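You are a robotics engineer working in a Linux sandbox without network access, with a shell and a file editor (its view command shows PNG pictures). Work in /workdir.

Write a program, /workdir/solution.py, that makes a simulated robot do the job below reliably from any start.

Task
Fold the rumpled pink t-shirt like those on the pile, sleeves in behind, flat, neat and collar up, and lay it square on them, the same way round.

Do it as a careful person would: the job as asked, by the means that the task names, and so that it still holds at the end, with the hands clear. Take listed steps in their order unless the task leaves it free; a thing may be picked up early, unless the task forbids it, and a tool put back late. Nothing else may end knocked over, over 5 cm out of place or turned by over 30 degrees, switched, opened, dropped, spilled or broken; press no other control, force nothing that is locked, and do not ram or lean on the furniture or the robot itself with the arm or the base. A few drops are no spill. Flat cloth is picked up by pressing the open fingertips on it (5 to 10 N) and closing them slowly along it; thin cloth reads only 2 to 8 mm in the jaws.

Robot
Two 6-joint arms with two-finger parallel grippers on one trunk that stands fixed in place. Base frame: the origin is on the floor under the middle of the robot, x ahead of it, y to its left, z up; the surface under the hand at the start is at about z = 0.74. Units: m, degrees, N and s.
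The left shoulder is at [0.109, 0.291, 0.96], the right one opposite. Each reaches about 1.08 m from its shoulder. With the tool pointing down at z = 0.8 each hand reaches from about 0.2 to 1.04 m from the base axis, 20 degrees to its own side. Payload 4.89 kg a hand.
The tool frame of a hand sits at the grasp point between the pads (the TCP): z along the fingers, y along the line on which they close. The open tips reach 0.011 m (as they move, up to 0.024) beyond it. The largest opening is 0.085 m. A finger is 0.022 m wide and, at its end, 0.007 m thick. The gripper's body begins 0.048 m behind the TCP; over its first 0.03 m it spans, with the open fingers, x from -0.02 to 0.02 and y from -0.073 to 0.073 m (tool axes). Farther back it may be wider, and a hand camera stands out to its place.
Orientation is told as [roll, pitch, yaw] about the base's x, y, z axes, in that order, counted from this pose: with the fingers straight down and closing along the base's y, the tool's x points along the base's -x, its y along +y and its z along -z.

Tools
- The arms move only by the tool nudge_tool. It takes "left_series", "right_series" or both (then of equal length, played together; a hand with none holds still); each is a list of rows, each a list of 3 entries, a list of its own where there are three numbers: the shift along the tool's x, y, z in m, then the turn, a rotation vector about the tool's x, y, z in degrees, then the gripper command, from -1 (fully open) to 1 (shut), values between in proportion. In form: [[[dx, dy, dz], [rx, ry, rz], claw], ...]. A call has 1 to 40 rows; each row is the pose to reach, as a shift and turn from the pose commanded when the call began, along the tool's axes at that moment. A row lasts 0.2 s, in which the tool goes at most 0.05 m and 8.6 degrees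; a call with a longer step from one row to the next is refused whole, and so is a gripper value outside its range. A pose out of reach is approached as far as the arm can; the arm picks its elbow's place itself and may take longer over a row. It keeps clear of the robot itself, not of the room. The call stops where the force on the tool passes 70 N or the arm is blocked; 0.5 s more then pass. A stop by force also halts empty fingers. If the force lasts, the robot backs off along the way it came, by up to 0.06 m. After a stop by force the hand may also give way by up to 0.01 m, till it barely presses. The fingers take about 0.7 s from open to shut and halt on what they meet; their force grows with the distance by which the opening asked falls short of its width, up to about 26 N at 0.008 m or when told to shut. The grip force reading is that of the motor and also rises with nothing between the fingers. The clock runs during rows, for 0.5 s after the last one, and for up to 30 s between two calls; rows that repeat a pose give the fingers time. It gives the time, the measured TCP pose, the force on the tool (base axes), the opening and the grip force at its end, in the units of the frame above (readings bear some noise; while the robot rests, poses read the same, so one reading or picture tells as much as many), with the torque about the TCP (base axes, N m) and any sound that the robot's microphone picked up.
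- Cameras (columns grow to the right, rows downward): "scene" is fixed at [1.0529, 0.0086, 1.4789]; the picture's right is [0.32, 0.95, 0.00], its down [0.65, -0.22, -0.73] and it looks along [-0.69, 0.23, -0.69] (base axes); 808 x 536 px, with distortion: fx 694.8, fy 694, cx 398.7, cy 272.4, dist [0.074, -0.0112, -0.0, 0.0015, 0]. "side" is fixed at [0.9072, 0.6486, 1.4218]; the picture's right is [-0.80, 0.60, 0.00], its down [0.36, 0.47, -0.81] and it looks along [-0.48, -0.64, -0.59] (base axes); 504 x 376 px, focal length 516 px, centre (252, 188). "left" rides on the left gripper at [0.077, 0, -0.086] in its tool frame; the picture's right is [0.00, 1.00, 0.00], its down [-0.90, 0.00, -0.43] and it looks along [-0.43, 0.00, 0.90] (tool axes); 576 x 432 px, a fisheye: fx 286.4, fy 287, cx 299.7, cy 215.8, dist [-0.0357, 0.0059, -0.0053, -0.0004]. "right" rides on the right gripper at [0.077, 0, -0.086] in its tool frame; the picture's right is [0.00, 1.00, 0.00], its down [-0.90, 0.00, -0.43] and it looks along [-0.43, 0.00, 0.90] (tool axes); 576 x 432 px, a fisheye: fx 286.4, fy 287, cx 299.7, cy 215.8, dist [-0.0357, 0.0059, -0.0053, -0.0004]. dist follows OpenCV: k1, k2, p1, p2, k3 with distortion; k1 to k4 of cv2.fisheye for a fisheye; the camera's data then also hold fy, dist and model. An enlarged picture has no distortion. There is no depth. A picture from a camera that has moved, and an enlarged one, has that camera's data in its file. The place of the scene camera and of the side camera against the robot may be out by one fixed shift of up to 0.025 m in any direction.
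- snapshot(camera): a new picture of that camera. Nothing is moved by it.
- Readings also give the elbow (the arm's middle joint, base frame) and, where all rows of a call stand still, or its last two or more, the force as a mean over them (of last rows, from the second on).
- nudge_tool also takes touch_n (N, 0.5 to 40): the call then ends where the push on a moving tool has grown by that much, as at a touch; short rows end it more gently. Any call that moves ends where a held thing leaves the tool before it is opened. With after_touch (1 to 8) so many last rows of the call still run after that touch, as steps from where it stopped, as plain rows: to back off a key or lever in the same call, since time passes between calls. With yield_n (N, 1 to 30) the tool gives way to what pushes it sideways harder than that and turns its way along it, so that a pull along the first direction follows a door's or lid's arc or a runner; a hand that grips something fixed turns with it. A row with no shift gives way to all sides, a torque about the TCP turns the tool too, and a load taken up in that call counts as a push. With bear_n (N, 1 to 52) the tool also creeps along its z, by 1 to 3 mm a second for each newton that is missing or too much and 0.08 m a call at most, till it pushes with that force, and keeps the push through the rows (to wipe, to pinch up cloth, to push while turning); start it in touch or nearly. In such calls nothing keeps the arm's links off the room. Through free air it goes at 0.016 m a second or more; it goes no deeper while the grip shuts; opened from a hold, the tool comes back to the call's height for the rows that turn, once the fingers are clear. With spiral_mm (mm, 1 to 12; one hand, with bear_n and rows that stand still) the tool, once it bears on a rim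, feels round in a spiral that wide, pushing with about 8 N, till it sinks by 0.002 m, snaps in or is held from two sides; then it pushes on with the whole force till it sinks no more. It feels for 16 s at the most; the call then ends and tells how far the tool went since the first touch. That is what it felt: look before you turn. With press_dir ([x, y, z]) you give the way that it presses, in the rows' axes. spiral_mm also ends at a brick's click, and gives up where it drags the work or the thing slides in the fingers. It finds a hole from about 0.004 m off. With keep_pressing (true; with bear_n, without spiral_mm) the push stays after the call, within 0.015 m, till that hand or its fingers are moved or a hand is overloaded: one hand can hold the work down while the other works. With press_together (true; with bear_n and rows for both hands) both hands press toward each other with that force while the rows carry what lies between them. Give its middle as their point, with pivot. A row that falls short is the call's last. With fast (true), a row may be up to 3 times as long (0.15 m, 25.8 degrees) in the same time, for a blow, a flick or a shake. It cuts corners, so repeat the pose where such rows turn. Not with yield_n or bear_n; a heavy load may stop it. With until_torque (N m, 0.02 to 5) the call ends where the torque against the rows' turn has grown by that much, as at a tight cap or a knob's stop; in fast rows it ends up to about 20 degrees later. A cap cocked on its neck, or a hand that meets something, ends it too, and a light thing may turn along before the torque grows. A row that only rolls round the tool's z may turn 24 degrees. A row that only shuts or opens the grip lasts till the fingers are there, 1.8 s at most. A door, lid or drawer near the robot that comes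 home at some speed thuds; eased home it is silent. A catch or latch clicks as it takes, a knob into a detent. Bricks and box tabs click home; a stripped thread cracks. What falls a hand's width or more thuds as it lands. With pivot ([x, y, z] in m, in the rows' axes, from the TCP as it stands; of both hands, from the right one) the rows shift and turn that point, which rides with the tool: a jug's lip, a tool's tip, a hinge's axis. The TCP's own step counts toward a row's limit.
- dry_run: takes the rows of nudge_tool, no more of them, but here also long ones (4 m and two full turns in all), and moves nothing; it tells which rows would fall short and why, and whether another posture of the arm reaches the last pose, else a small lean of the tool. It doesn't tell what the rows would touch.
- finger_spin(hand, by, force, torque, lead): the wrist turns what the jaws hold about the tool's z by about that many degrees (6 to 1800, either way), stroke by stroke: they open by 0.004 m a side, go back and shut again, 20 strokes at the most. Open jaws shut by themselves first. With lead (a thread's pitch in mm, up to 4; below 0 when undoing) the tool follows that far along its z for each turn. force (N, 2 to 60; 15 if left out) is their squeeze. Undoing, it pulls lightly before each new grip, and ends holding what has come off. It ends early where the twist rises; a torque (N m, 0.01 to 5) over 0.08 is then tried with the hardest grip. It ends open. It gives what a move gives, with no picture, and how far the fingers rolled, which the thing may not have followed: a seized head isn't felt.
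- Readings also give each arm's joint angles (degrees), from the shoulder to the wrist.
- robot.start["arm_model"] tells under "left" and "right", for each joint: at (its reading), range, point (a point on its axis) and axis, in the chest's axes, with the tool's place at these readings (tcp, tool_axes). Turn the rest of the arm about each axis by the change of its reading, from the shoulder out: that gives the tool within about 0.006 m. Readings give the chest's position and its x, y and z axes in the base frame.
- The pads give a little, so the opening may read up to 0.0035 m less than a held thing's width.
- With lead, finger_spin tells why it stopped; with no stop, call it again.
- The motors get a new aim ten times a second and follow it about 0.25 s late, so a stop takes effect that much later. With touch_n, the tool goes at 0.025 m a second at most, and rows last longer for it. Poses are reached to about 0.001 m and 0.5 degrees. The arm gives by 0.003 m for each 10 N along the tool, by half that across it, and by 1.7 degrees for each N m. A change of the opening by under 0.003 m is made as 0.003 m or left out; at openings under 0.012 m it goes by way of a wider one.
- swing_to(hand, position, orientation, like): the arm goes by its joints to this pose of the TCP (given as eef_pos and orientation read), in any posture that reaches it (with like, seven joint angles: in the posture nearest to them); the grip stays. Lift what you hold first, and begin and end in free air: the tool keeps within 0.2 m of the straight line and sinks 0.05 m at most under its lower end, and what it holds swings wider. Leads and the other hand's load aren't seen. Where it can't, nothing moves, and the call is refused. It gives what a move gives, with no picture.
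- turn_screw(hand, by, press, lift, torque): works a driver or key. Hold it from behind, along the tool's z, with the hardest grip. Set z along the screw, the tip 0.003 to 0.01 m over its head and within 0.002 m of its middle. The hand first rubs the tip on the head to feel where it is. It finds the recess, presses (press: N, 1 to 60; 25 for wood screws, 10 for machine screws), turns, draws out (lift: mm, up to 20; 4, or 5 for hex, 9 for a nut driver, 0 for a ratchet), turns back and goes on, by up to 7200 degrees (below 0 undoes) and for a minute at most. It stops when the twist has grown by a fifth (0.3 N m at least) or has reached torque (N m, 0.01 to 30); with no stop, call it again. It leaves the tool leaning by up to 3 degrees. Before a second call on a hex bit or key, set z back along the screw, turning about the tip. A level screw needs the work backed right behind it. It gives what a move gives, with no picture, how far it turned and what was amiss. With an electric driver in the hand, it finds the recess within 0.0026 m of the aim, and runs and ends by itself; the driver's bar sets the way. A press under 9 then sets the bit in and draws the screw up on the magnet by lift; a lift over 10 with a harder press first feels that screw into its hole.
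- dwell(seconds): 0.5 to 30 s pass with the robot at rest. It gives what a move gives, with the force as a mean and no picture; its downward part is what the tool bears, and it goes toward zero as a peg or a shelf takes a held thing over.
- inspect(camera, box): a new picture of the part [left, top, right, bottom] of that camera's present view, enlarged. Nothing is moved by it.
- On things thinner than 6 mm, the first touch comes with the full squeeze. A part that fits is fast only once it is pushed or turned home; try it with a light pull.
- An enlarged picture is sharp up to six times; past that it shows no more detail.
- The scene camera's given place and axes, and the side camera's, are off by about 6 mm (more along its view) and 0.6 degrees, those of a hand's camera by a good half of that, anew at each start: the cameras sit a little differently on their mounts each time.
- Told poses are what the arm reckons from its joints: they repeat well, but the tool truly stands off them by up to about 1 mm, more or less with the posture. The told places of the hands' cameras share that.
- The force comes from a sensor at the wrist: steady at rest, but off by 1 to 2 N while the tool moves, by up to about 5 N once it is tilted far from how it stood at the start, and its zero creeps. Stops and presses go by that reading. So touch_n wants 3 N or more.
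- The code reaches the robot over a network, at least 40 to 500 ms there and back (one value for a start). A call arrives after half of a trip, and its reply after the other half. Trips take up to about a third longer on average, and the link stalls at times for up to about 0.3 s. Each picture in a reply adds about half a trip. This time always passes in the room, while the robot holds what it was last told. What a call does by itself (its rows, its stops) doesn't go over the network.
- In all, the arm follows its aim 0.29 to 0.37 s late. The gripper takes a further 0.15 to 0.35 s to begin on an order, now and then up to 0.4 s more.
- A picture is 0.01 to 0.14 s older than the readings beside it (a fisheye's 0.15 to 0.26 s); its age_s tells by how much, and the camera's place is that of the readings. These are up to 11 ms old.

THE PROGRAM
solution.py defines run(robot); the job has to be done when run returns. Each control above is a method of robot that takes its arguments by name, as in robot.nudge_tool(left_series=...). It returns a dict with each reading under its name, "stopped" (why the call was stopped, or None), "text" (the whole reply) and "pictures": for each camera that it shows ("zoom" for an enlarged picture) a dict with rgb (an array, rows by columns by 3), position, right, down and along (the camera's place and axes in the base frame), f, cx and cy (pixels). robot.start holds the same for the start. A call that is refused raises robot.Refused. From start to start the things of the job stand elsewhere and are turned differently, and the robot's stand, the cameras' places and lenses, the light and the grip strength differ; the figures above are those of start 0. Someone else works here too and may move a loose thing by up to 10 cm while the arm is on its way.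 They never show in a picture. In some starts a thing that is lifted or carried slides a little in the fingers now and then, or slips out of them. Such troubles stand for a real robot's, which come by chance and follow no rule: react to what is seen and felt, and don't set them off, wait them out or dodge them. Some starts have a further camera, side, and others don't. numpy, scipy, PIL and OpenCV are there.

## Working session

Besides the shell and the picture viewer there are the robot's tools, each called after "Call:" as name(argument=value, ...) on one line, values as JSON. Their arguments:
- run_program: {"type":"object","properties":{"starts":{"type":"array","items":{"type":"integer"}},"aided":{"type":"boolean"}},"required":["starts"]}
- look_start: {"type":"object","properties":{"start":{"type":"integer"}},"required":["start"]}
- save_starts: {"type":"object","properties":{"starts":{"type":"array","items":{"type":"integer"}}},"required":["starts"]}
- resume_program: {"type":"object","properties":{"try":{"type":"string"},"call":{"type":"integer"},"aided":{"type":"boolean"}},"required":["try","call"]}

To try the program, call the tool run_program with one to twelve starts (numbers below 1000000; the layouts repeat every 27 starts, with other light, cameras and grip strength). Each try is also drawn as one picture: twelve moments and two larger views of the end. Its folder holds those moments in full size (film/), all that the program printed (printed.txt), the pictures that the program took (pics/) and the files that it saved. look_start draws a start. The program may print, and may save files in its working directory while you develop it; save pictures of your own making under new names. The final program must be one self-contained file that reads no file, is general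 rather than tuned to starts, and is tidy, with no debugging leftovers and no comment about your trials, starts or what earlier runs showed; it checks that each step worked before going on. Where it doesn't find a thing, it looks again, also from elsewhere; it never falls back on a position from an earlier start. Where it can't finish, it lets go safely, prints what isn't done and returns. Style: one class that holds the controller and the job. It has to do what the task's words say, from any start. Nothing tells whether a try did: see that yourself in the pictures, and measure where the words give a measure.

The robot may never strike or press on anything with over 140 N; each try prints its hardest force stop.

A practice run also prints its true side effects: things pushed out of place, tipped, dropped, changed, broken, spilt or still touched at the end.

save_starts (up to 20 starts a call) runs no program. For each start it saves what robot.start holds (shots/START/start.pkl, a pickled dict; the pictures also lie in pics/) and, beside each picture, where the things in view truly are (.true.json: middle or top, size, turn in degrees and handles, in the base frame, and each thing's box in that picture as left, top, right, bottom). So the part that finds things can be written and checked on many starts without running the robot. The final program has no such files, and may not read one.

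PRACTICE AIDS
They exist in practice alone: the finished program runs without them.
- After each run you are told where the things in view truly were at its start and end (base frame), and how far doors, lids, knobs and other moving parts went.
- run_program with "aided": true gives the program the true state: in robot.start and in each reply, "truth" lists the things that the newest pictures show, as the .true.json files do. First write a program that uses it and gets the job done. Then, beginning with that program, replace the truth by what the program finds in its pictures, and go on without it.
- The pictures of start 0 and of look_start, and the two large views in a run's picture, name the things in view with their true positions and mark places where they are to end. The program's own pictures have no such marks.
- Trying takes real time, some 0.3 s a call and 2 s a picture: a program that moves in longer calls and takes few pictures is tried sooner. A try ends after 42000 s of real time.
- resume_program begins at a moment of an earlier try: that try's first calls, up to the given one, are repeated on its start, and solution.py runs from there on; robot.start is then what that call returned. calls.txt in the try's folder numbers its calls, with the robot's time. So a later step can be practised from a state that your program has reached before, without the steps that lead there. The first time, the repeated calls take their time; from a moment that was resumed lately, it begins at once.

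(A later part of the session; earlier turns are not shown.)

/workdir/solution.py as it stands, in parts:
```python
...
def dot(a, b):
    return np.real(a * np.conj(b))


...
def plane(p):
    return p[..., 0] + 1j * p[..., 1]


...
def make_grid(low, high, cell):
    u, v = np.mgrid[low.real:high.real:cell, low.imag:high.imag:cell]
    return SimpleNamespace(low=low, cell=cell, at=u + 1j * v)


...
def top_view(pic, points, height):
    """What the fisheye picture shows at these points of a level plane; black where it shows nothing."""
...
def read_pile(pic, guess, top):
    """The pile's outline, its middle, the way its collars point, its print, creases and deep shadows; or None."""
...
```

View /workdir/pics/b.png

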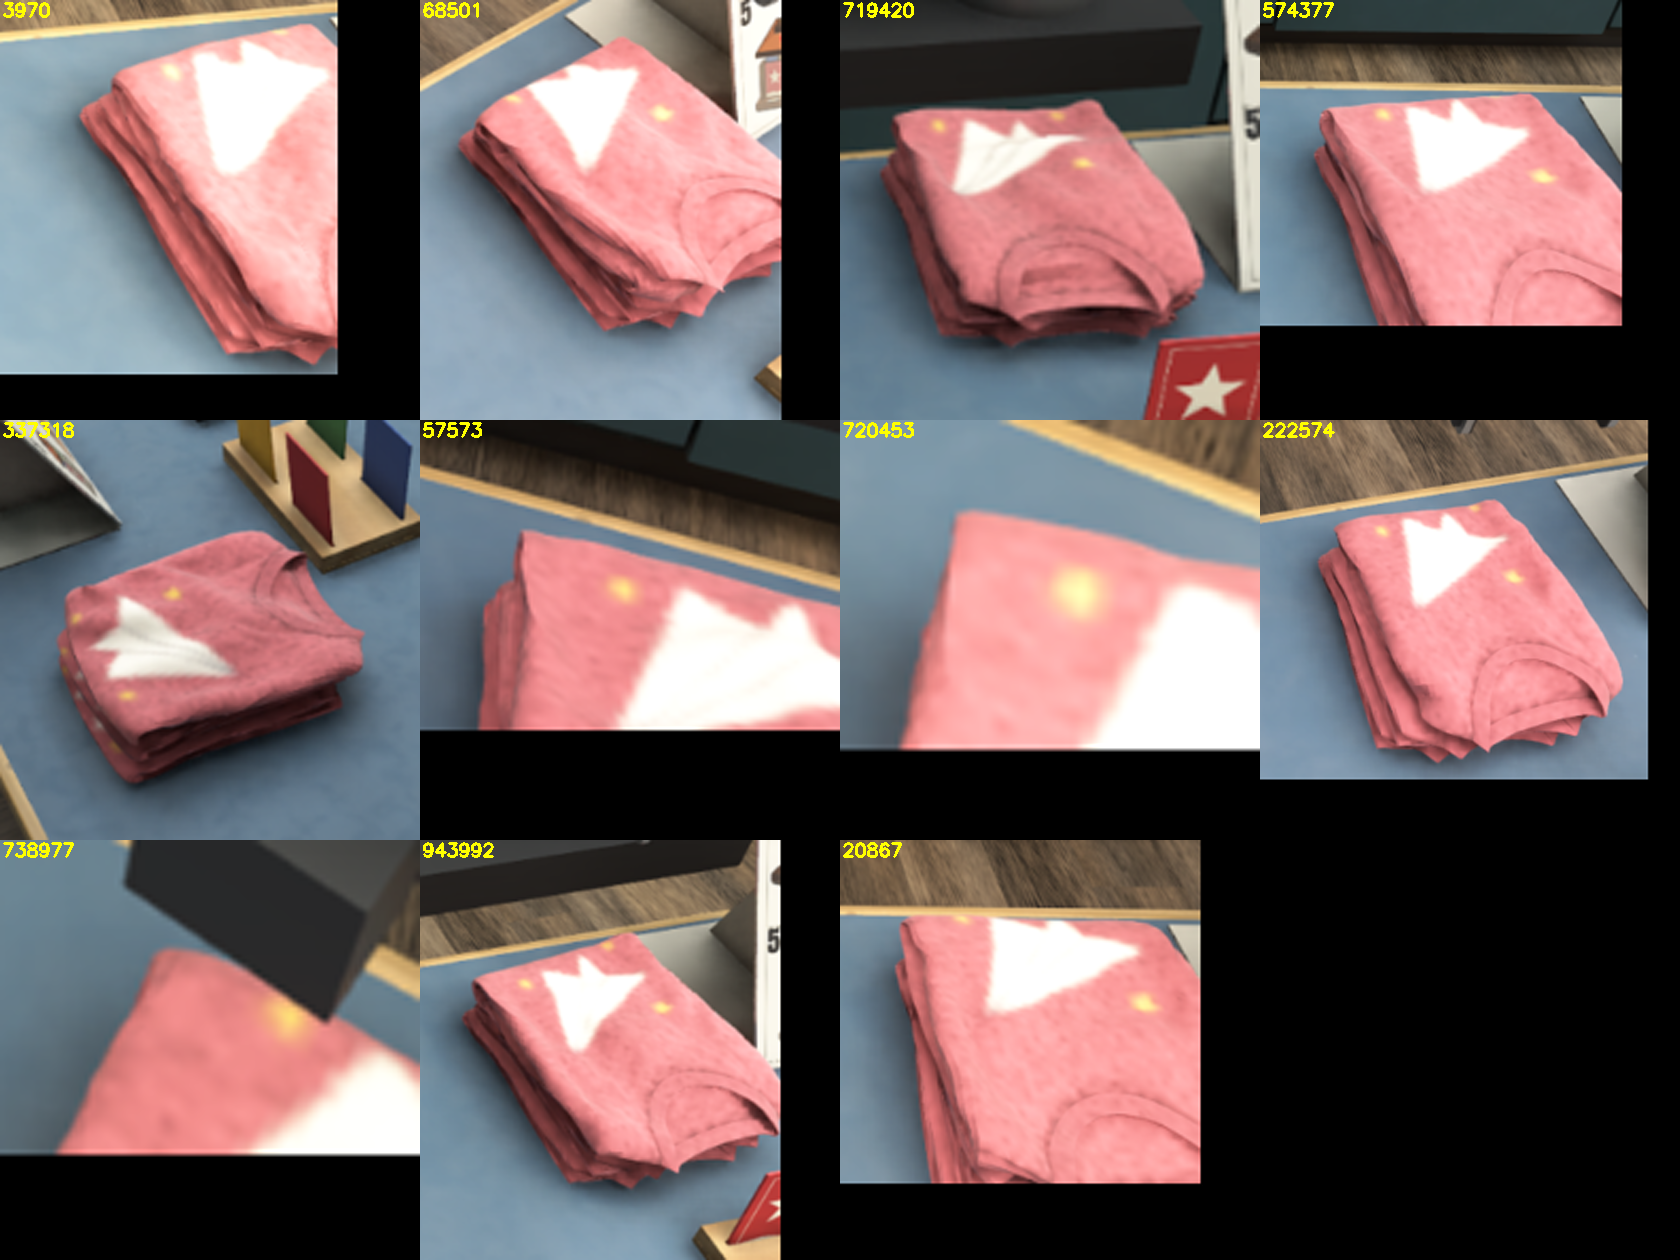

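```bash
cd /workdir && cat > dev/close3.py <<'E'
import sys,glob,json,numpy as np,cv2; sys.path.insert(0,'/workdir/dev'); from mont import mont; from stages import m
def load(f):
    p=json.load(open(f)); p={k:np.array(v) if isinstance(v,list) else v for k,v in p.items()}; p['position']=p['position']-[0,0,.74]; p['rgb']=cv2.imread(f[:-4]+'png')[...,::-1].copy(); return p
ims=[]
for r in sys.argv[1:]:
    n=int(r.split('start')[1]); T=[t for f in glob.glob('shots/%d/pics/*.true.json'%(n%27)) for t in json.load(open(f))['things'] if t['name'].startswith('folded') and t['centre'][2]>.76][0]; pc=complex(*T['centre'][:2])
    P=[load(f) for f in sorted(glob.glob(r+'/pics/*_left.json'))]; P=[p for p in P[1:] if abs(p['position'][2]-.42)<.03]; I=[i for i in range(1,len(P)-1) if m.dot(m.plane(P[i]['right']),m.plane(P[i-1]['right']))<-.2 and m.dot(m.plane(P[i]['right']),m.plane(P[i+1]['right']))<-.2]
    k=I[-1]-1
    b=m.read_pile(P[k],pc,.042); g=m.make_grid(-.14-.12j,.14+.12j,.0004)
    row=[]
    for p,h in ((P[k],.038),(P[k+2],.058)):
        im=m.top_view(p,b.middle+b.axis*(g.at+.004),h)[::-1,::-1].copy()
        lab=cv2.cvtColor(im,cv2.COLOR_RGB2LAB); lab[...,0]=cv2.createCLAHE(3,(4,4)).apply(lab[...,0]); im=cv2.cvtColor(lab,cv2.COLOR_LAB2BGR)
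        for y in range(0,700,25): cv2.line(im,(0,y),(18,y),(0,255,255),1)
        cv2.putText(im,str(n)+' ticks 10mm',(30,18),0,.6,(0,255,255),2); row.append(im)
    ims.append(np.vstack(row))
cv2.imwrite('/workdir/pics/c.png',np.hstack(ims))
E
python3 dev/close3.py runs/033_start{20867,738977,337318}; sed -n 760,1318p solution.py | head -c 29000
```

```text
        fabric = opened(solid(pink | (white & within & ~blue & grown(opened(pink, 2), 8)), 1), 3)
        for radius in range(8, 20):
            cores = blobs(opened(fabric, radius), 600)[:2]
            if len(cores) == 2:
                break
        else:
            return False
        gaps = [ndimage.distance_transform_edt(~core) for core in cores]
        things = [grid.at[fabric & (gaps[i] < np.minimum(gaps[1 - i], 0.45 * radius))] for i in (0, 1)]
        # The pile is the larger and the squarer of the two.
        bulk = [(len(z) * grid.cell ** 2) ** 2 / np.prod(cv2.minAreaRect(np.c_[z.real, z.imag].astype("f4"))[1])
                for z in things]
        if max(bulk) < 0.8 * FOLDED_WIDTH * FOLDED_LENGTH:
            return False
        heap, pile = (things[i] for i in np.argsort(bulk))
        rim = grid.at[grown(table, 1) & ~table & ~shrunk(within, 3)]
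        angle = max(np.arange(0, 90, 0.5), key=lambda a: sum(
            (np.bincount(np.round((dot(rim, along(a + q)) + 2) / grid.cell).astype(int)) ** 2).sum() for q in (0, 90)))
        to_pile = bearing(pile.mean() - heap.mean())
        turn = along(to_pile - 90 + wrap(angle - to_pile, 90))
        top, heap = grid.at[table] / turn, heap.mean() / turn
        corner = complex(np.percentile(top.real[abs(top.imag - heap.imag) < 0.2], 0.1),
                         np.percentile(top.imag[abs(top.real - heap.real) < 0.2], 0.1))
        self.origin = self.origin + raised(corner * turn, 0.0)
        self.axes = Rotation.from_euler("z", np.angle(turn)).as_matrix()
        self.bare = grid.at[shrunk(table & ~pink, 16)] / turn - corner
        self.set_pile(hull(pile / turn - corner))
        return True

    def set_pile(self, ring):
        """Notes where the pile is and chooses the place to work beside it."""
        self.pile, self.span = ring, ring.imag.min()
        # Other things stand behind the pile and to the left of it.
        self.neighbours = [(complex(ring.real.max() + 0.025, self.span + 0.02), 2 + 2j, 0.13),
                           (1j * (ring.imag.max() + 0.012), 2 + 2j, 0.28)]
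        robot = plane(self.local([0, 0, 0]))
        widest = max(self.span - 0.26, self.span / 2)
        self.mid = np.clip((robot + 0.85 * self.forward).imag, min(0.26, widest), widest)
        self.near = max(0.012, (0.40 - dot(1j * self.mid - robot, self.forward)) / self.forward.real)
        self.centre = complex(self.near + 0.2, self.mid)

    def feel_table(self):
        for hand in BOTH:
            spots = self.bare[(self.bare.imag < self.span - 0.05) & (self.bare.real > self.near)]
            spots = spots[abs(spots - plane(self.shoulder(hand))) < 0.92]
            if len(spots):
                spot = spots[np.argmin(abs(spots - self.centre - 0.15j * SIDE[hand]))]
                self.level[hand] += self.touch_down(hand, spot, 0.0)
                self.move({hand: [dict(pose=self.viewpoint(hand, self.centre, 0.55, 0.2), give=FREE)]}, 0.6)

    def follow_pile(self, pic):
        """Keeps up with the pile, should somebody have moved it."""
        grid = make_grid(self.pile.mean() - 0.3 - 0.3j, self.pile.mean() + 0.3 + 0.3j, 0.005)
        blue, pink, white = colours(pic, grid.at, 0.03)
        pile = fill(grid, self.pile)
        shift = grid.cell * best_shift(1.0 * (pink | white) - blue, 1.3 * pile - 0.3 * grown(pile, 4), 24)
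        if abs(shift) > 0.02 and blue[pile].mean() > 0.04:
            self.set_pile(self.pile + shift)

    def see(self, pics, height=0.004):
        """The loose shirt as the pictures of one hand or both show it, or None."""
        grid = self.grid
        hidden = fill(grid, self.pile)
        for pic in pics.values():
            eye, rise = plane(pic["position"]), pic["position"][2]
            hidden |= fill(grid, eye + (self.pile - eye) * (rise - height) / (rise - 0.05)) & (grid.at.imag > self.span)
        shown = ~grown(hidden, 5)
        if len(pics) == 2:
            seen = [colours(pics[hand], grid.at, height) for hand in BOTH]
            around = grown((seen[LEFT][1] | seen[RIGHT][1]) & shown, 12) & shown
            self.skew = grid.cell * best_shift(*[(1.0 * pink - blue) * around for blue, pink, _ in seen], 8) / 2
        blue, pink, white = np.any([colours(pics[hand], grid.at + SIDE[hand] * self.skew, height) for hand in pics], 0)
        white &= (grid.at.real > 0.012) & (grid.at.imag > 0.012) & ~pink
        fabric = solid((pink | white) & ~blue, 2)
        parts = blobs(opened(fabric & shown, 3), 600)[:4]
        if not parts:
            return None
        mask = grown(max(parts, key=lambda part: (part & pink).sum()), 3) & fabric
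        view = SimpleNamespace(grid=grid, mask=mask, cloth=grid.at[mask], ring=outline(grid, mask),
                               area=mask.sum() * grid.cell ** 2, print=grid.at[opened(white & shrunk(mask, 3), 2)])
        return view

    def search(self):
        """Looks for the shirt on the table with both hands, from other places too; gives the view or None."""
        for offset in (0, 0.15j, 0.15, -0.1 - 0.1j):
            self.move({hand: [dict(self.rise(hand), opening=OPEN),
                              dict(pose=self.viewpoint(hand, self.centre + offset, 0.55, 0.2), give=AIMED)]
                       for hand in BOTH}, 0.6)
            pics = {hand: self.picture(hand) for hand in BOTH}
            self.follow_pile(pics[LEFT])
            view = self.see(pics)
            if view:
                return view
        return None

    def look(self):
        view = self.search()
        if view is None:
            raise RuntimeError("the shirt is not in sight")
        return view

    def find_pile(self, top, turn=0):
        """Looks down on the pile, from a second place too if need be."""
        for height, aside in ((0.42, -0.03), (0.56, -0.1)):
            above = self.viewpoint(LEFT, self.pile.mean(), height, aside, turn)
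            self.move({LEFT: [dict(self.rise(LEFT), opening=OPEN), dict(pose=above, give=AIMED)]}, 0.5)
            pic = self.picture(LEFT)
            pile = read_pile(pic, self.pile.mean(), top)
            if pile:
                return pile
        raise RuntimeError("the pile is not in sight")

    # ---- Spreading the shirt

    def shortfall(self, places, heights):
        """How far the hands fall short of each of these pairs of places."""
        wish = np.tile([self.pose(hand) for hand in BOTH], (len(places), 1, 1))
        wish[..., :3], wish[..., 4:6] = raised(np.array(places), heights), 0
        poses, _ = self.relax(wish, np.tile(HELD, (len(places), 2, 1)))
        return np.linalg.norm((poses - wish)[..., :3], axis=-1).max(1) - np.minimum(self.room(poses).min(-1), 0)

    def string_out(self, hand):
        """Lifts the shirt with one hand and lays it out in a line; gives the grip for its far tip."""
        other, way, middle = 1 - hand, 1j * self.forward * SIDE[hand], self.centre - 0.02
        top, end = middle - 0.1 * way, middle + 0.2 * way
        yaw = self.pose(hand)[3]
        yaw += np.clip(self.heading(hand, middle) - yaw, -60, 60)
        watch, low = self.viewpoint(other, middle - 0.06 * way, 0.4, 0.12), self.pose(hand)[2]
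        self.move({hand: [dict(height=low + 0.003), dict(height=low + 0.02, rows=2), dict(height=low + 0.15),
                          dict(at=top, height=0.52, yaw=yaw, lean=0, give=HELD * [5, 5, 3, 1, 1, 1]), dict(rows=2),
                          dict(height=0.445), dict(at=(top + end) / 2, height=0.28, rows=3),
                          dict(at=end, height=0.115, rows=3)],
                   other: [dict(opening=OPEN, give=FREE), {}, self.rise(other, 0.18),
                           dict(pose=watch, at=middle - 0.36 * way, height=0.31, give=FREE), {}, {}, {},
                           dict(pose=watch, give=AIMED)]}, 0.45, keep=[hand])
        view = self.see({other: self.picture(other)}, 0.008)
        reach = abs(view.cloth - end) * (dot(view.cloth - end, way) < -0.03) if view else np.zeros(1)
        if reach.max() < 0.16:
            raise RuntimeError("the shirt did not trail out")
        tip = view.cloth[reach.argmax()]
        out = unit(tip - view.cloth[abs(view.cloth - tip) < 0.06].mean())
        return SimpleNamespace(at=tip - 0.025 * out, out=1j * out, play=45)

    def take_heap(self, view):
        """Pinches an outlying part of the shirt, however it lies; gives the hand that holds it."""
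        middle = view.cloth.mean()
        spots = view.ring - 0.03 * np.exp(1j * np.angle(view.ring - middle))
        free = (spots.real > 0.02) & (spots.imag > 0.02) & (spots.imag < self.span - 0.035)
        spots = spots[free & lookup(view.grid, view.mask, spots)]
        for spot in spots[np.argsort(-abs(spots - middle))][:240:20]:
            grip = SimpleNamespace(at=spot, out=1j * unit(spot - middle), play=45)
            cost, hand = min((self.stance({hand: grip}, 0.05)[1] + 10 * abs(spot - plane(self.shoulder(hand))), hand)
                             for hand in BOTH)
            if cost < 20:
                self.pinch({hand: grip}, 0.05, floor=0.003, hover=0.08)
                return hand
        if (view.cloth.imag > self.span).any():
            return self.take_off_pile()
        raise RuntimeError("no part of the shirt is within reach")

    def take_off_pile(self):
        """Pinches the shirt that lies on top of the pile; gives the hand that holds it."""
        grip = SimpleNamespace(at=self.pile.mean() - 0.03j, out=1, play=45)
        self.pinch({LEFT: grip}, 0.05, floor=self.pile_top + 0.003, hover=0.08)
        return LEFT

    def funnel(self, hand):
        """From any hold, passes the shirt on by its lowest tips till two corners are held, and lays it out."""
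        for _ in range(2):
            self.pinch({1 - hand: self.string_out(hand)}, 0.05, floor=0.001, hover=0.04, keep=[hand])
            hand = 1 - hand
        twists = [np.clip(self.heading(hand, self.centre) - self.pose(hand)[3], -30, 30) for hand in BOTH]
        self.spread(twists, 0.37, 0.3, complex(self.near + 0.06, self.mid), -1, stretch=0.11)

    def spread(self, twists, gap, length, finish, draw, across=1j, stretch=0.05, drag=0.04):
        """Hangs the shirt between both hands, pulls it taut and lays it down while drawing it toward `finish`."""
        def pair(point):
            return [point + side * across * gap / 2 for side in SIDE]

        middle, half = (self.place(LEFT) + self.place(RIGHT)) / 2, (self.place(LEFT) - self.place(RIGHT)) / 2
        hold = finish - draw * length
        hold = complex(np.clip(hold.real, self.near + 0.08, self.near + 0.26), hold.imag)
        turn, ways = wrap(bearing(across) - bearing(half)), {}
        for hand in BOTH:
            ways[hand] = [dict(height=self.pose(hand)[2] + 0.07)]
            for share, height in ((0.35, 0.55), (0.7, 0.85), (1, 1)):
                arm = unit(half) * along(share * turn) * (abs(half) + min(1, 2 * share) * (gap / 2 - abs(half)))
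                ways[hand].append(dict(at=middle + share * (hold - middle) + SIDE[hand] * arm, lean=0,
                                       height=height * (length + 0.1), yaw=self.pose(hand)[3] + share * twists[hand]))
        self.move(ways, 0.35, keep=BOTH)
        self.move({hand: [dict(at=self.place(hand) + SIDE[hand] * across * stretch)] for hand in BOTH},
                  0.05, keep=BOTH, touch=3)
        gap = abs(self.place(LEFT) - self.place(RIGHT)) - 0.012
        too_wide = max(0, pair(finish)[LEFT].imag + 0.025 - self.span)
        gap, finish = gap - too_wide, finish - 0.5j * too_wide
        runs = length + drag - np.arange(0, 0.2, 0.02)
        short = self.shortfall([pair(finish - draw * run) for run in runs], length + 0.035)
        run = runs[np.argmin(np.maximum(short, 0.003))]
        course = [(run, length + 0.035, 0, 1), (run - 0.04, length - 0.035, 0, 2),
                  (0.05, 0.026, 25, 8), (0, 0.004, 25, 2)]
        self.move({hand: [dict(at=pair(finish - draw * back)[hand], height=height, lean=-lean * draw, rows=rows)
                          for back, height, lean, rows in course] for hand in BOTH}, 0.3, keep=BOTH)
        ends = [self.place(hand) for hand in BOTH]
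        self.release({hand: 0.028 * draw for hand in BOTH})
        return ends

    @staticmethod
    def edge_grips(handles, across=1j):
        """Grips for a left and a right handle, with the twists that turn the held edge into line with the hands."""
        return {hand: SimpleNamespace(at=handle.edge - 0.007 * handle.out, out=handle.out, play=25,
                                      twist=wrap(bearing(-SIDE[hand] * across) - bearing(handle.inward)))
                for hand, handle in enumerate(handles)}

    def take_edge(self, grips):
        """Pinches with both hands; gives the twists that their wrists have room for."""
        self.pinch(grips, 0.042)
        wound = [self.pose(hand)[3] - self.heading(hand, self.centre) for hand in BOTH]
        return [np.clip(wound[hand] + grips[hand].twist, -140, 140) - wound[hand] for hand in BOTH]

    def choose_edge(self, view, lay, face_up, history):
        """Which edge to lift the shirt by, "hem" or "top", and its handles; None if neither lies open."""
        repeats = {"hem": 0.25 * (history[-1:] == ["hem"] and not face_up) + 0.15 * (history[-2:] == ["hem"] * 2),
                   "top": 0.05 + 0.25 * (history[-1:] == ["top"])}
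        plans = []
        for edge, course in (("hem", (0.03 + 0j, HEM, HEM.real)), ("top", (COLLAR, TIP, 0.15))):
            handles = sorted((find_handle(view, lay, side, *course) for side in SIDE), key=lambda h: -h.edge.imag)
            apart = handles[LEFT].edge - handles[RIGHT].edge
            cost = (2 if edge == "hem" else 1) * sum(handle.cost for handle in handles) + repeats[edge]
            cost += (abs(apart) < 0.15) + 0.004 * self.stance(self.edge_grips(handles), 0.042)[1]
            plans.append((cost, edge, handles))
        cost, edge, handles = min(plans, key=lambda plan: plan[0])
        return (edge, handles) if cost < 0.8 else (None, None)

    def lift_by_top(self, handles):
        """Hangs the shirt by its shoulders and draws it toward the robot, which lays its hem open."""
        gap = abs(handles[LEFT].point - handles[RIGHT].point) - 0.07
        length = (handles[LEFT].point + handles[RIGHT].point).imag / 2 - 0.02
        self.spread(self.take_edge(self.edge_grips(handles)), gap, length, complex(self.near + 0.062, self.mid), -1)

    def lift_by_hem(self, handles, turn_over):
        """Hangs the shirt by its hem and draws it away from the robot, collar near.

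        To turn it over, it is first laid crosswise, so that each hand can take the other's corner.
        """
        gap, length = abs(handles[LEFT].point - handles[RIGHT].point) - 0.07, COLLAR.imag - 0.018
        if turn_over:
            straight = (plane(self.local([0, 0, 0])) + 0.8 * self.forward).imag
            draw, v = min((1j, min(max(straight, 0.42), self.span - 0.07)),
                          (-1j, max(min(straight, self.span - 0.44), 0.06)), key=lambda end: abs(end[1] - straight))
            across = 1j * draw
            ends = self.spread(self.take_edge(self.edge_grips(handles, across)), gap, length,
                               complex(self.near + 0.18, v), draw, across, drag=0.0)
            view, handles = self.look(), []
            for hand in (RIGHT, LEFT):
                outward = unit(draw + SIDE[hand] * across)
                edge, out = corner_at(view, ends[hand] + 0.025 * outward, outward)
                if abs(edge - ends[hand]) > 0.07:
                    raise RuntimeError("the hem is not where it was laid")
                handles.append(SimpleNamespace(edge=edge, out=out, inward=-SIDE[hand] * across))
        self.spread(self.take_edge(self.edge_grips(handles)), gap, length, complex(self.near + length, self.mid), 1)

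    def lay_flat(self):
        """Works the shirt till it lies flat and face down, collar near; gives the view of it and its frame."""
        history, failures = [], 0
        while failures < 6 and self.state["clock"] < TIME_LIMIT - 110:
            try:
                view = self.search() if self.been_over_pile else self.look()
                if view is None:
                    self.funnel(self.take_off_pile())
                    continue
                fits = [fit_pattern(view, folds) for folds in range(3 if view.area > 0.055 else 0)]
                face_up = len(view.print) > 75
                if view.area > 0.115 and not face_up and history[-1:] == ["top"]:
                    origin, across, flaw = flat_frame(view, fits[0][1])
                    placed = abs(wrap(bearing(across) - 90)) < 15 and abs(origin + MIDDLE * across - self.centre) < 0.06
                    if placed and flaw < 1.15 + 0.25 * max(0, history.count("hem") - 1):
                        return view, origin, across
                misfit, lay = min(fits, key=lambda fit: fit[0] + 0.0008 * fit[1].size, default=(np.inf, None))
                edge, handles = self.choose_edge(view, lay, face_up, history) if misfit < 0.012 else (None, None)
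                history.append(edge)
                if edge == "hem":
                    corners = laid(lay, PRINT + np.array([0, 0.002, 0.002j]))[0]
                    unfolded = ((corners[2] - corners[0]) / (corners[1] - corners[0] + 1e-9)).imag > 0
                    self.lift_by_hem(handles, face_up and unfolded == (handles[LEFT].point.real > 0))
                elif edge == "top":
                    self.lift_by_top(handles)
                else:
                    self.funnel(self.take_heap(view))
            except TROUBLES as trouble:
                print("Spreading again, as", trouble)
                failures += 1
                self.let_go()
        raise RuntimeError("the shirt could not be spread flat")

    # ---- Folding

    def fold_over(self, arcs):
        """Swings the pinched edges over and down; an arc is (start, crease point, goal, twist, final height)."""
        ways = {}
        for hand, (start, crease, goal, twist, floor) in arcs.items():
            yaw, lag, ways[hand] = self.pose(hand)[3], self.place(hand) - start, []
            for angle in (25, 60, 95, 130, 160, 180):
                swing, share = along(angle), angle / 180
                point = crease + abs(swing.real) * ((start if angle < 90 else goal) - crease)
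                ways[hand].append(dict(at=point + lag * max(0, 1 - angle / 50), yaw=yaw + share * twist,
                                       height=0.82 * abs(start - crease) * swing.imag + floor * min(1, 2 * share),
                                       lean=-30 * share * unit(goal - crease), rows=2))
        self.move(ways, 0.24, keep=BOTH)

    def fold_side(self, side, flat, view, origin, across):
        """Folds one side with its sleeve onto the shirt's back; `flat` is the view from before any fold."""
        def half(seen):
            return mirrored((seen.ring - origin) / across, side)

        def on_table(point):
            return origin + mirrored(point, side) * across

        def hem_edge(seen):
            level = extreme(half(seen), 1 - 1j).imag + 0.022
            return complex(half(seen)[abs(half(seen).imag - level) < 0.004].real.max(), level)

        def arc(held, pull, shift, *rest):
            crease = HEM_CREASE + dot(held - HEM_CREASE, line) * line
            return *(on_table(point + shift) for point in (held, crease, 2 * crease - held + 0.008 + pull)), *rest

        opening, depth, over = 0.038, 0.023, -side * across
        seam, line = unit(TIP - SHOULDER), unit(TOP_CREASE + 0.012 - HEM_CREASE)
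        # The outer finger's knuckle needs room between the sleeve and the pile.
        cramped = view.ring[abs(view.ring[:, None] - resample(self.pile, 200)).min(1) < 0.05]
        free = view.ring.imag < cramped.imag.min(initial=self.span - 0.035)
        sleeve = half(view)[(half(view).real > 0.16) & (half(view).imag > 0.2) & free]
        if not len(sleeve):
            raise RuntimeError("a sleeve is hidden")
        tip = sleeve[np.argmin(abs(sleeve - SHOULDER - 0.105 * seam) - 0.5 * sleeve.real)]
        cuff, out = rim_at(view, on_table(tip))
        out = unit(out - over)
        hem = SimpleNamespace(at=on_table(hem_edge(view) + opening / 2 - depth), out=-over)
        top = SimpleNamespace(at=cuff + (opening / 2 - depth) * out, out=out, twist=2 * bearing(-over / out))
        far, near = min((BOTH[::side], BOTH[::-side]), key=lambda hands: self.stance(
            dict(zip(hands, (hem, top))), opening)[1] + 2 * (hands != BOTH[::side]))
        self.pinch({far: hem, near: top}, opening, steady=True)
        self.fold_over({far: arc(hem_edge(flat) - depth, -0.003j, hem_edge(view) - hem_edge(flat), 0, 0.012),
                        near: arc(tip - depth * mirrored(out / across, side), 0.004 - 0.004j, 0, top.twist, 0.022)})
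        # The sleeve is laid down short, then drawn on until the crease is seen to be in its place.
        self.release({far: 0.022 * over}, 0.026, keep=[near])
        self.move({far: [dict(pose=self.viewpoint(far, self.centre, 0.55, 0.2), give=AIMED)]}, 0.6, keep=[near])
        edge = half(self.see({far: self.picture(far)}) or view)
        chest, waist = (edge[abs(edge.imag - level) < 0.03].real.max(initial=0) for level in (TOP_CREASE.imag, 0.19))
        if chest > TOP_CREASE.real:
            draw = np.interp(chest - TOP_CREASE.real, [0, 0.008, 0.03], [0.012, 0.028, 0.055]) * over
            # Drawing toward the hem spares a waist that is in far enough already.
            draw -= np.clip(chest - waist - 0.01, 0, 0.02) * (0.6 * over + 1j * across)
            self.move({near: [dict(at=self.place(near) + draw)]}, 0.1, keep=[near])
        self.release({near: 0.022 * over}, 0.026)
        view = self.look()
        if half(view).real.max() > TOP_CREASE.real + 0.03:
            raise RuntimeError("a side did not fold in")
        return view

    def fold_half(self, view, origin, across):
        """Folds the hem up to the collar; gives the place where the hem lay."""
        opening, depth = 0.046, 0.032
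        ring = (view.ring - origin) / across
        chest = ring[abs(ring.imag - 0.33) < 0.05].real
        corners = [mirrored(extreme(mirrored(ring, side), 1 - 1j), side) for side in SIDE]
        hem = np.mean(corners)
        # The hem goes a little to the left, as it tends to end up to the right of the chest.
        aside = (chest.max() + chest.min()) / 2 - hem.real + 0.003
        # A shirt that looks short has slack in it, which hangs out when it is lifted.
        crease = max(ring.imag.max(), hem.imag + FULL_LENGTH) - FOLDED_LENGTH
        grips, arcs = {}, {}
        for hand, corner in enumerate(corners):
            out = mirrored(along(-45), SIDE[hand])
            held = corner - depth * out
            goal = complex(held.real + aside + 0.002 * SIDE[hand], 2 * crease - held.imag - 0.014)
            grips[hand] = SimpleNamespace(at=origin + (held + opening / 2 * out) * across, out=out * across,
                                          lean=-5 * out * across)
            points = held, complex(held.real + aside / 2, crease), goal
            arcs[hand] = *(origin + point * across for point in points), -25 * SIDE[hand], 0.024
        self.pinch(grips, opening, floor=0.0005, steady=True)
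        self.fold_over(arcs)
        self.release({hand: 0.03j * across for hand in BOTH}, 0.026)
        return origin + hem * across

    # ---- Laying it on the pile

    def limit(self, strict, lenient):
        """A tolerance that is strict for as long as there is time to start again."""
        return np.interp(self.state["clock"], [TIME_LIMIT / 2, TIME_LIMIT - ATTEMPT_TIME], [strict, lenient])

    def measure_packet(self, view, axis):
        """The folded shirt's fold (middle, normal, width), its length, and how far left of the fold its chest lies."""
        def section(level):
            right, left = np.percentile(z.imag[abs(z.real - level) < 0.015], [2, 98])
            return (right + left) / 2, left - right + 0.004

        for _ in range(2):
            z, ring = view.cloth / axis, view.ring / axis
            first, last = z.real.min(), np.percentile(z.real, 97) + 0.006
            if abs(last - first - FOLDED_LENGTH) > 0.04:
                raise RuntimeError("the shirt did not fold in half")
            (chest, _), (waist, width) = section(first + 0.055), section(last - 0.04)
            edge = ring[(ring.real > last - 0.035) & (abs(ring.imag - waist) < width / 2 - 0.018)]
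            fold, axis = complex(last, waist) * axis, axis * along(wrap(slant(edge)[0] - 90, 180))
        if abs(np.ptp(z.imag) - FOLDED_WIDTH) > 0.045 or width < FOLDED_WIDTH - self.limit(0.023, 0.045):
            raise RuntimeError("the folded shirt is out of shape")
        return fold, axis, width, last - first, chest - waist

    def lift_packet(self, fold, axis, holds, depth, hang):
        """Pinches the folded shirt at its fold and lets it hang; a hold is a place along the fold and a lean."""
        opening = 0.056
        self.pinch({hand: SimpleNamespace(at=fold + (aside - depth + opening / 2) * axis, out=axis, play=8,
                                          lean=(pitch - 15) * axis, yaw=bearing(axis) + 90)
                    for hand, (aside, pitch) in holds.items()}, opening, floor=0.0005, steady=True)
        course = (0.015, 0.035, -10), (0.6 * hang, hang, 0), (0.6 * hang, hang + self.pile_top + 0.04, 0)
        self.move({hand: [dict(at=fold + (aside - depth - back) * axis, height=height, lean=(pitch + lean) * axis,
                               give=CARRIED, rows=2) for back, height, lean in course]
                   for hand, (aside, pitch) in holds.items()}, 0.24, keep=holds)

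    def measure_pile(self):
        """The pile as the left camera shows it, and by how much that camera misplaces things.

        That error turns with the hand, so a second look with the hand turned tells it.
        """
        pile, yaw = self.find_pile(self.pile_top), self.pose(LEFT)[3]
        self.set_pile(pile.ring)
        turned = self.find_pile(self.pile_top, turn=135)
        error = (pile.middle - turned.middle) / (1 - along(self.pose(LEFT)[3] - yaw))
        self.pile_top = self.touch_down(LEFT, pile.middle, 0.05)
        return pile, error if abs(error) < 0.015 else 0j

    def put_on_pile(self, hem, axis):
        """Lifts the folded shirt by its fold and lays it on the pile, collar first, which turns it face up."""
        def over_pile(hand, ahead, height, lean):
            aside, pitch = holds[hand]
            point = middle + (aside + depth - length / 2 + ahead * (1 - short / hang)) * aim
            return dict(at=point, height=self.pile_top + height, yaw=bearing(aim) + 90, lean=(pitch + lean) * aim,
                        give=CARRIED, rows=2)

        pile, error = self.measure_pile()
        fold, axis, width, length, offset = self.measure_packet(self.look(), axis)
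        if abs(self.pile.mean() - pile.ring.mean()) > 0.01:
            return self.put_on_pile(hem, axis)
        # All the cloth that was not folded over hangs below the hands, however short it looks on the table.
        length = max(length, min(FULL_LENGTH + 0.012 - dot(hem - fold, axis), FOLDED_LENGTH + 0.025))
        # The aim allows for the shirt settling a little ahead of its place and turned to the left.
        aim = pile.axis * along(-2.5)
        target = pile.middle - error - (0.002 + 0.7j * offset) * aim
        middle = target - 0.003j * aim
        depth = 0.034
        hang, lane = length - depth, max(width / 2 - 0.024, 0.058)
        holds = {LEFT: (1j * lane, 5j), RIGHT: (-1j * lane, 30j)}
        # At a far pile the hands lean more and stop short; at a very far one the left hand works alone.
        strain = abs(middle + (length / 2 - 1j * lane) * aim - plane(self.shoulder(RIGHT))) - REACH
        if strain > 0.035:
            holds, strain, aim, middle = {LEFT: (0j, 0j)}, -0.01, pile.axis, target
        short = max(0, 1.3 * strain)
        self.lift_packet(fold + dot(self.skew - error, axis) * axis, axis, holds, depth, hang)
        # The fingers end pointing along the shirt, as far as there is room behind them.
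        leans = np.array([45, 30, 15, 0])
        wish = np.array([[self.waypoint(self.pose(hand), **over_pile(hand, 0.004, 0.03, lean) if hand in holds else {})
                          for hand in BOTH] for lean in leans])
        ends, cost = self.relax(wish, np.tile(CARRIED, (len(leans), 2, 1)))
        best = np.argmin(cost - leans / 15)
        first = np.interp(strain, [-0.035, 0.015], [leans[best] / 2, 52])
        last = np.minimum(8 - ends[best, :, 5], leans[best])
        self.been_over_pile = True
        self.move({hand: [dict(over_pile(hand, hang, hang + 0.035, first), rows=12),
                          dict(over_pile(hand, hang, hang + 0.015, first), rows=3)] for hand in holds},
                  0.24, keep=holds)
        self.move({hand: 
```

View /workdir/pics/c.png

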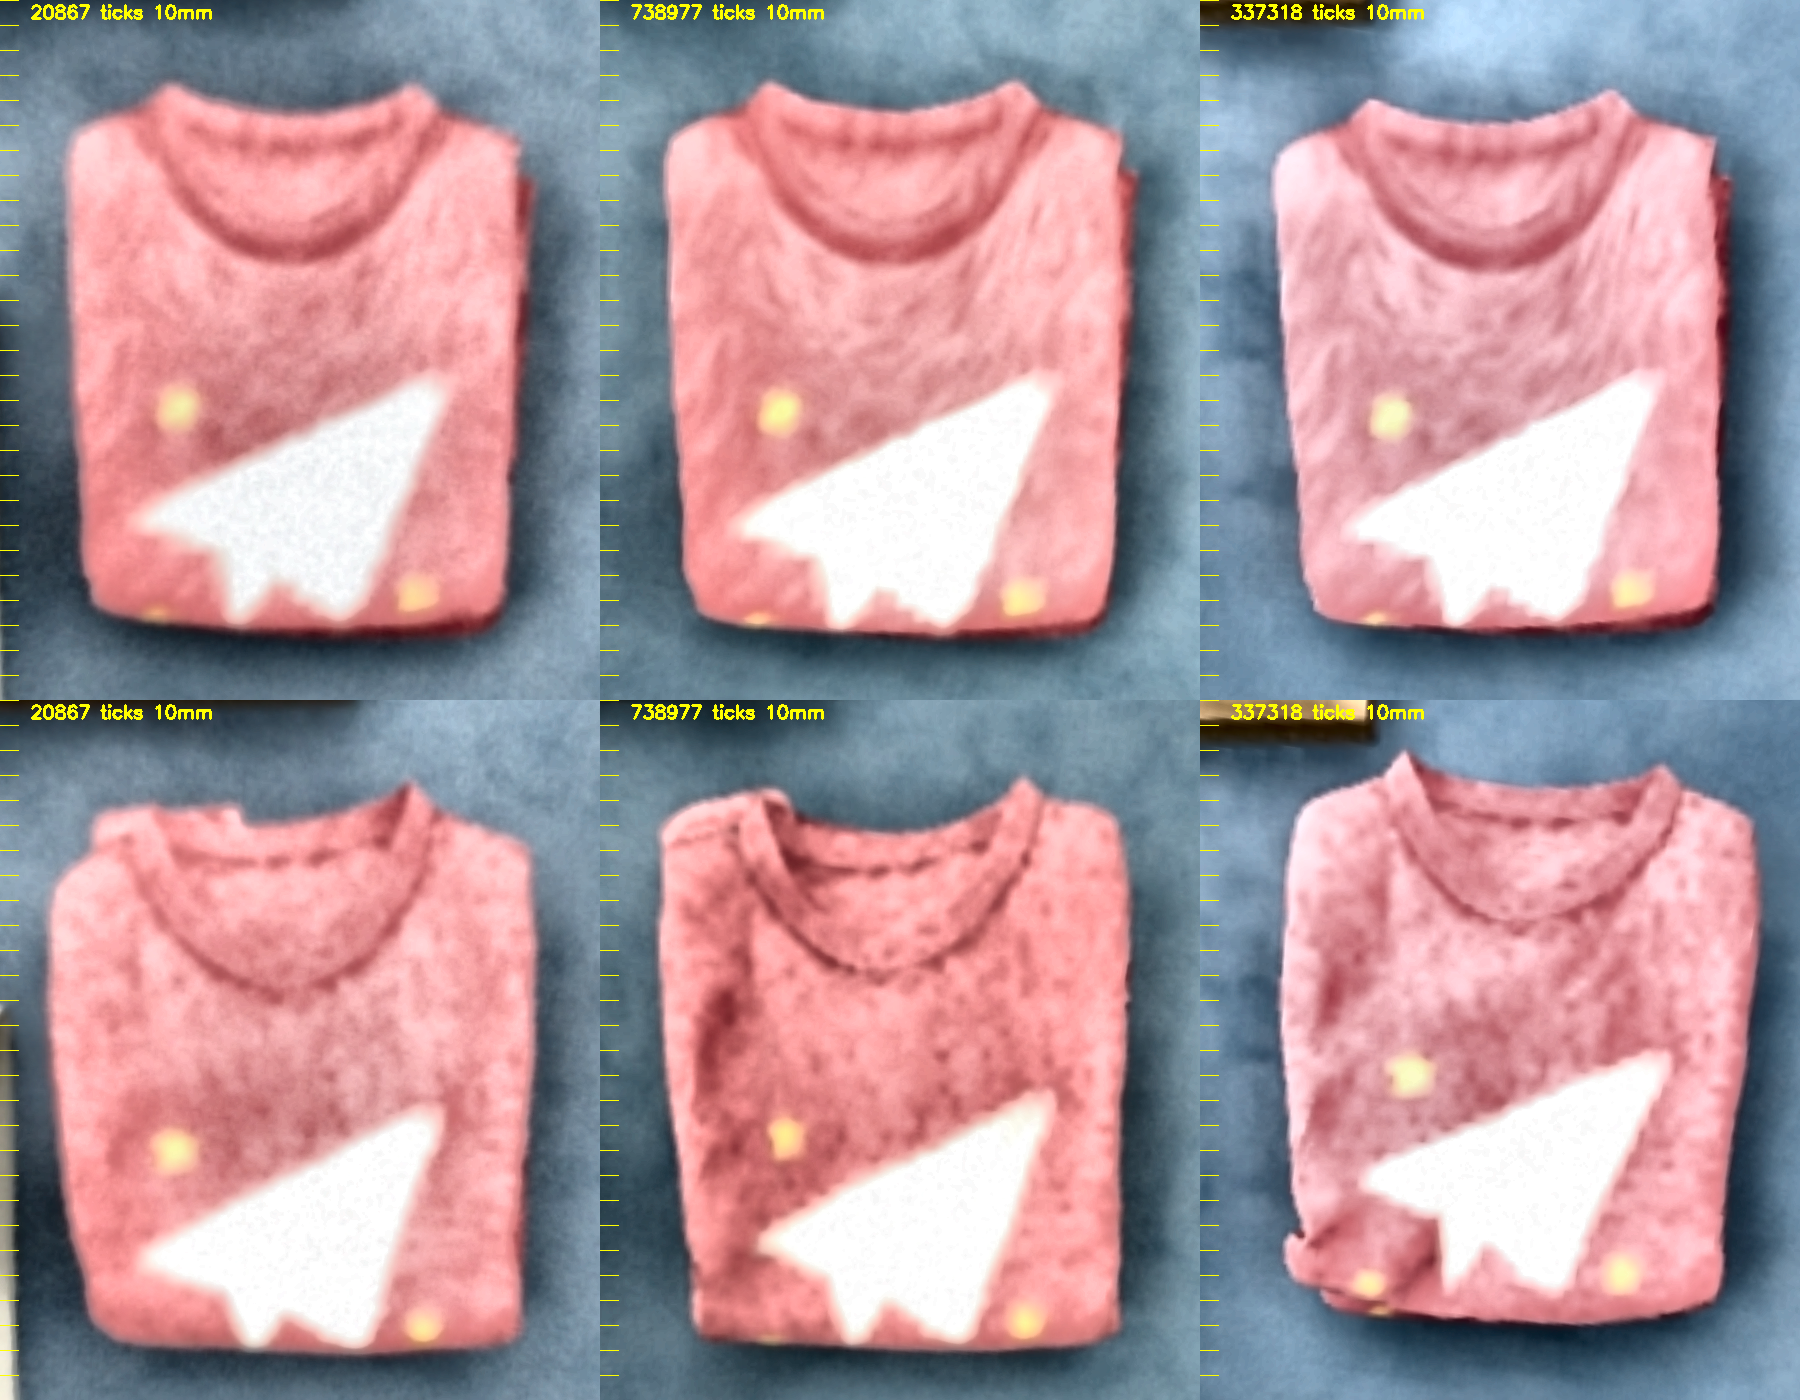

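```bash
cd /workdir && for d in runs/033_*; do cmp solution.py $d/solution.py || echo differs $d; done; python3 -m py_compile solution.py && echo compiles; grep -nE "\bopen\(|imwrite|imread|pickle|truth|np\.(load|save)" solution.py; tail -95 solution.py
```

```text
compiles
        first = np.interp(strain, [-0.035, 0.015], [leans[best] / 2, 52])
        last = np.minimum(8 - ends[best, :, 5], leans[best])
        self.been_over_pile = True
        self.move({hand: [dict(over_pile(hand, hang, hang + 0.035, first), rows=12),
                          dict(over_pile(hand, hang, hang + 0.015, first), rows=3)] for hand in holds},
                  0.24, keep=holds)
        self.move({hand: [over_pile(hand, ahead, max(ahead, 0.03), tilt)
                          for ahead, tilt in np.linspace([hang - 0.004, first], [0.004, last[hand]], 6)]
                   for hand in holds}, 0.24, keep=holds)
        try:
            self.release({hand: -0.042 * aim for hand in holds}, 0.034)
        except RuntimeError:
            self.let_go()
        return pile

    def check_table(self):
        """Takes the right hand back over the place of work; raises if the shirt still lies there."""
        self.move({RIGHT: [dict(pose=self.viewpoint(RIGHT, self.centre, 0.55, 0.2), give=FREE)]}, 0.5)
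        view = self.see({RIGHT: self.picture(RIGHT)})
        if view and view.area > 0.02:
            raise RuntimeError("the shirt is not on the pile")

    def pat_down(self, pile):
        """Presses the shirt on the pile flat with the open fingertips, from its fold toward its collar."""
        spots = pile.middle + pile.axis * np.array([-0.085 - 0.025j, -0.085 + 0.015j, -0.03 + 0.015j,
                                                    -0.03 - 0.025j, 0.04 - 0.025j, 0.04 + 0.015j])
        low, high = self.pile_top + 0.012, self.pile_top + 0.06
        self.move({LEFT: [dict(at=spots[0], height=high + 0.06, yaw=bearing(pile.axis), lean=0, opening=OPEN)]}, 0.3)
        pats = [[dict(at=spot, height=high), dict(height=low, rows=2), dict(rows=2), dict(height=high)]
                for spot in spots]
        self.move({LEFT: sum(pats, []) + [dict(height=high + 0.1)]}, 0.24)

    def check_pile(self, before):
        """Compares the top of the pile with how it looked before; raises if the shirt does not match it."""
        after = self.find_pile(self.pile_top + 0.028)
        ways = before.axis * np.array([1, 1j, -1, -1j])
        beyond = max(dot(after.ring, way).max() - dot(before.ring, way).max() for way in ways)
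        # The collar's seams look like creases, so only deep shadows count at that end.
        creases = (dot(after.creases - before.middle, before.axis) < 0.03).sum()
        curls = (dot(after.shadows - before.middle, before.axis) > 0.04).sum()
        if beyond > self.limit(0.017, 0.025):
            raise RuntimeError("the shirt overhangs the pile")
        if max(bulge(after, side) for side in SIDE) > self.limit(0.011, 0.015):
            raise RuntimeError("a side of the shirt is not straight")
        if creases > 85 or curls > 15 or len(after.print) < 0.65 * len(before.print):
            raise RuntimeError("the shirt does not lie smooth on the pile")
        if len(before.print) > 200:
            shift = abs(after.print.mean() - before.print.mean() - 0.011 * before.axis)
            (angle, strength), (new_angle, _) = slant(before.print), slant(after.print)
            if shift > 0.025 or (strength > 0.25 and abs(wrap(new_angle - angle, 180)) > self.limit(7.5, 9)):
                raise RuntimeError("the shirt does not lie square on the pile")

    # ---- The job

    def let_go(self):
        """Lays down whatever is held, at the place of work, and opens the hands."""
        holding = [hand for hand in BOTH if self.holds(hand) and self.pose(hand)[2] > 0.03]
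        if holding:
            with suppress(*TROUBLES):
                self.string_out(holding[0])
        with suppress(*TROUBLES):
            self.move({hand: [dict(opening=max(self.opening[hand], 0.04), give=FIXED), self.rise(hand, 0.2)]
                       for hand in BOTH})

    def attempt(self):
        if self.pile is None:
            self.survey()
            self.feel_table()
        flat, origin, across = self.lay_flat()
        view = flat
        for side in (-1, 1):
            view = self.fold_side(side, flat, view, origin, across)
        hem = self.fold_half(view, origin, across)
        pile = self.put_on_pile(hem, -1j * across)
        self.check_table()
        with suppress(RuntimeError):
            self.pat_down(pile)
        self.check_pile(pile)

    def run(self):
        for attempts_left in (3, 2, 1, 0):
            try:
                self.attempt()
                print("The shirt lies folded on the pile.")
                return
            except TROUBLES as trouble:
                self.let_go()
                if not attempts_left or self.state["clock"] > TIME_LIMIT - ATTEMPT_TIME:
                    print("Not done: the shirt is not folded neatly on the pile, as", trouble)
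                    return
                print("Starting again, as", trouble)


def run(robot):
    ShirtFolder(robot).run()
```

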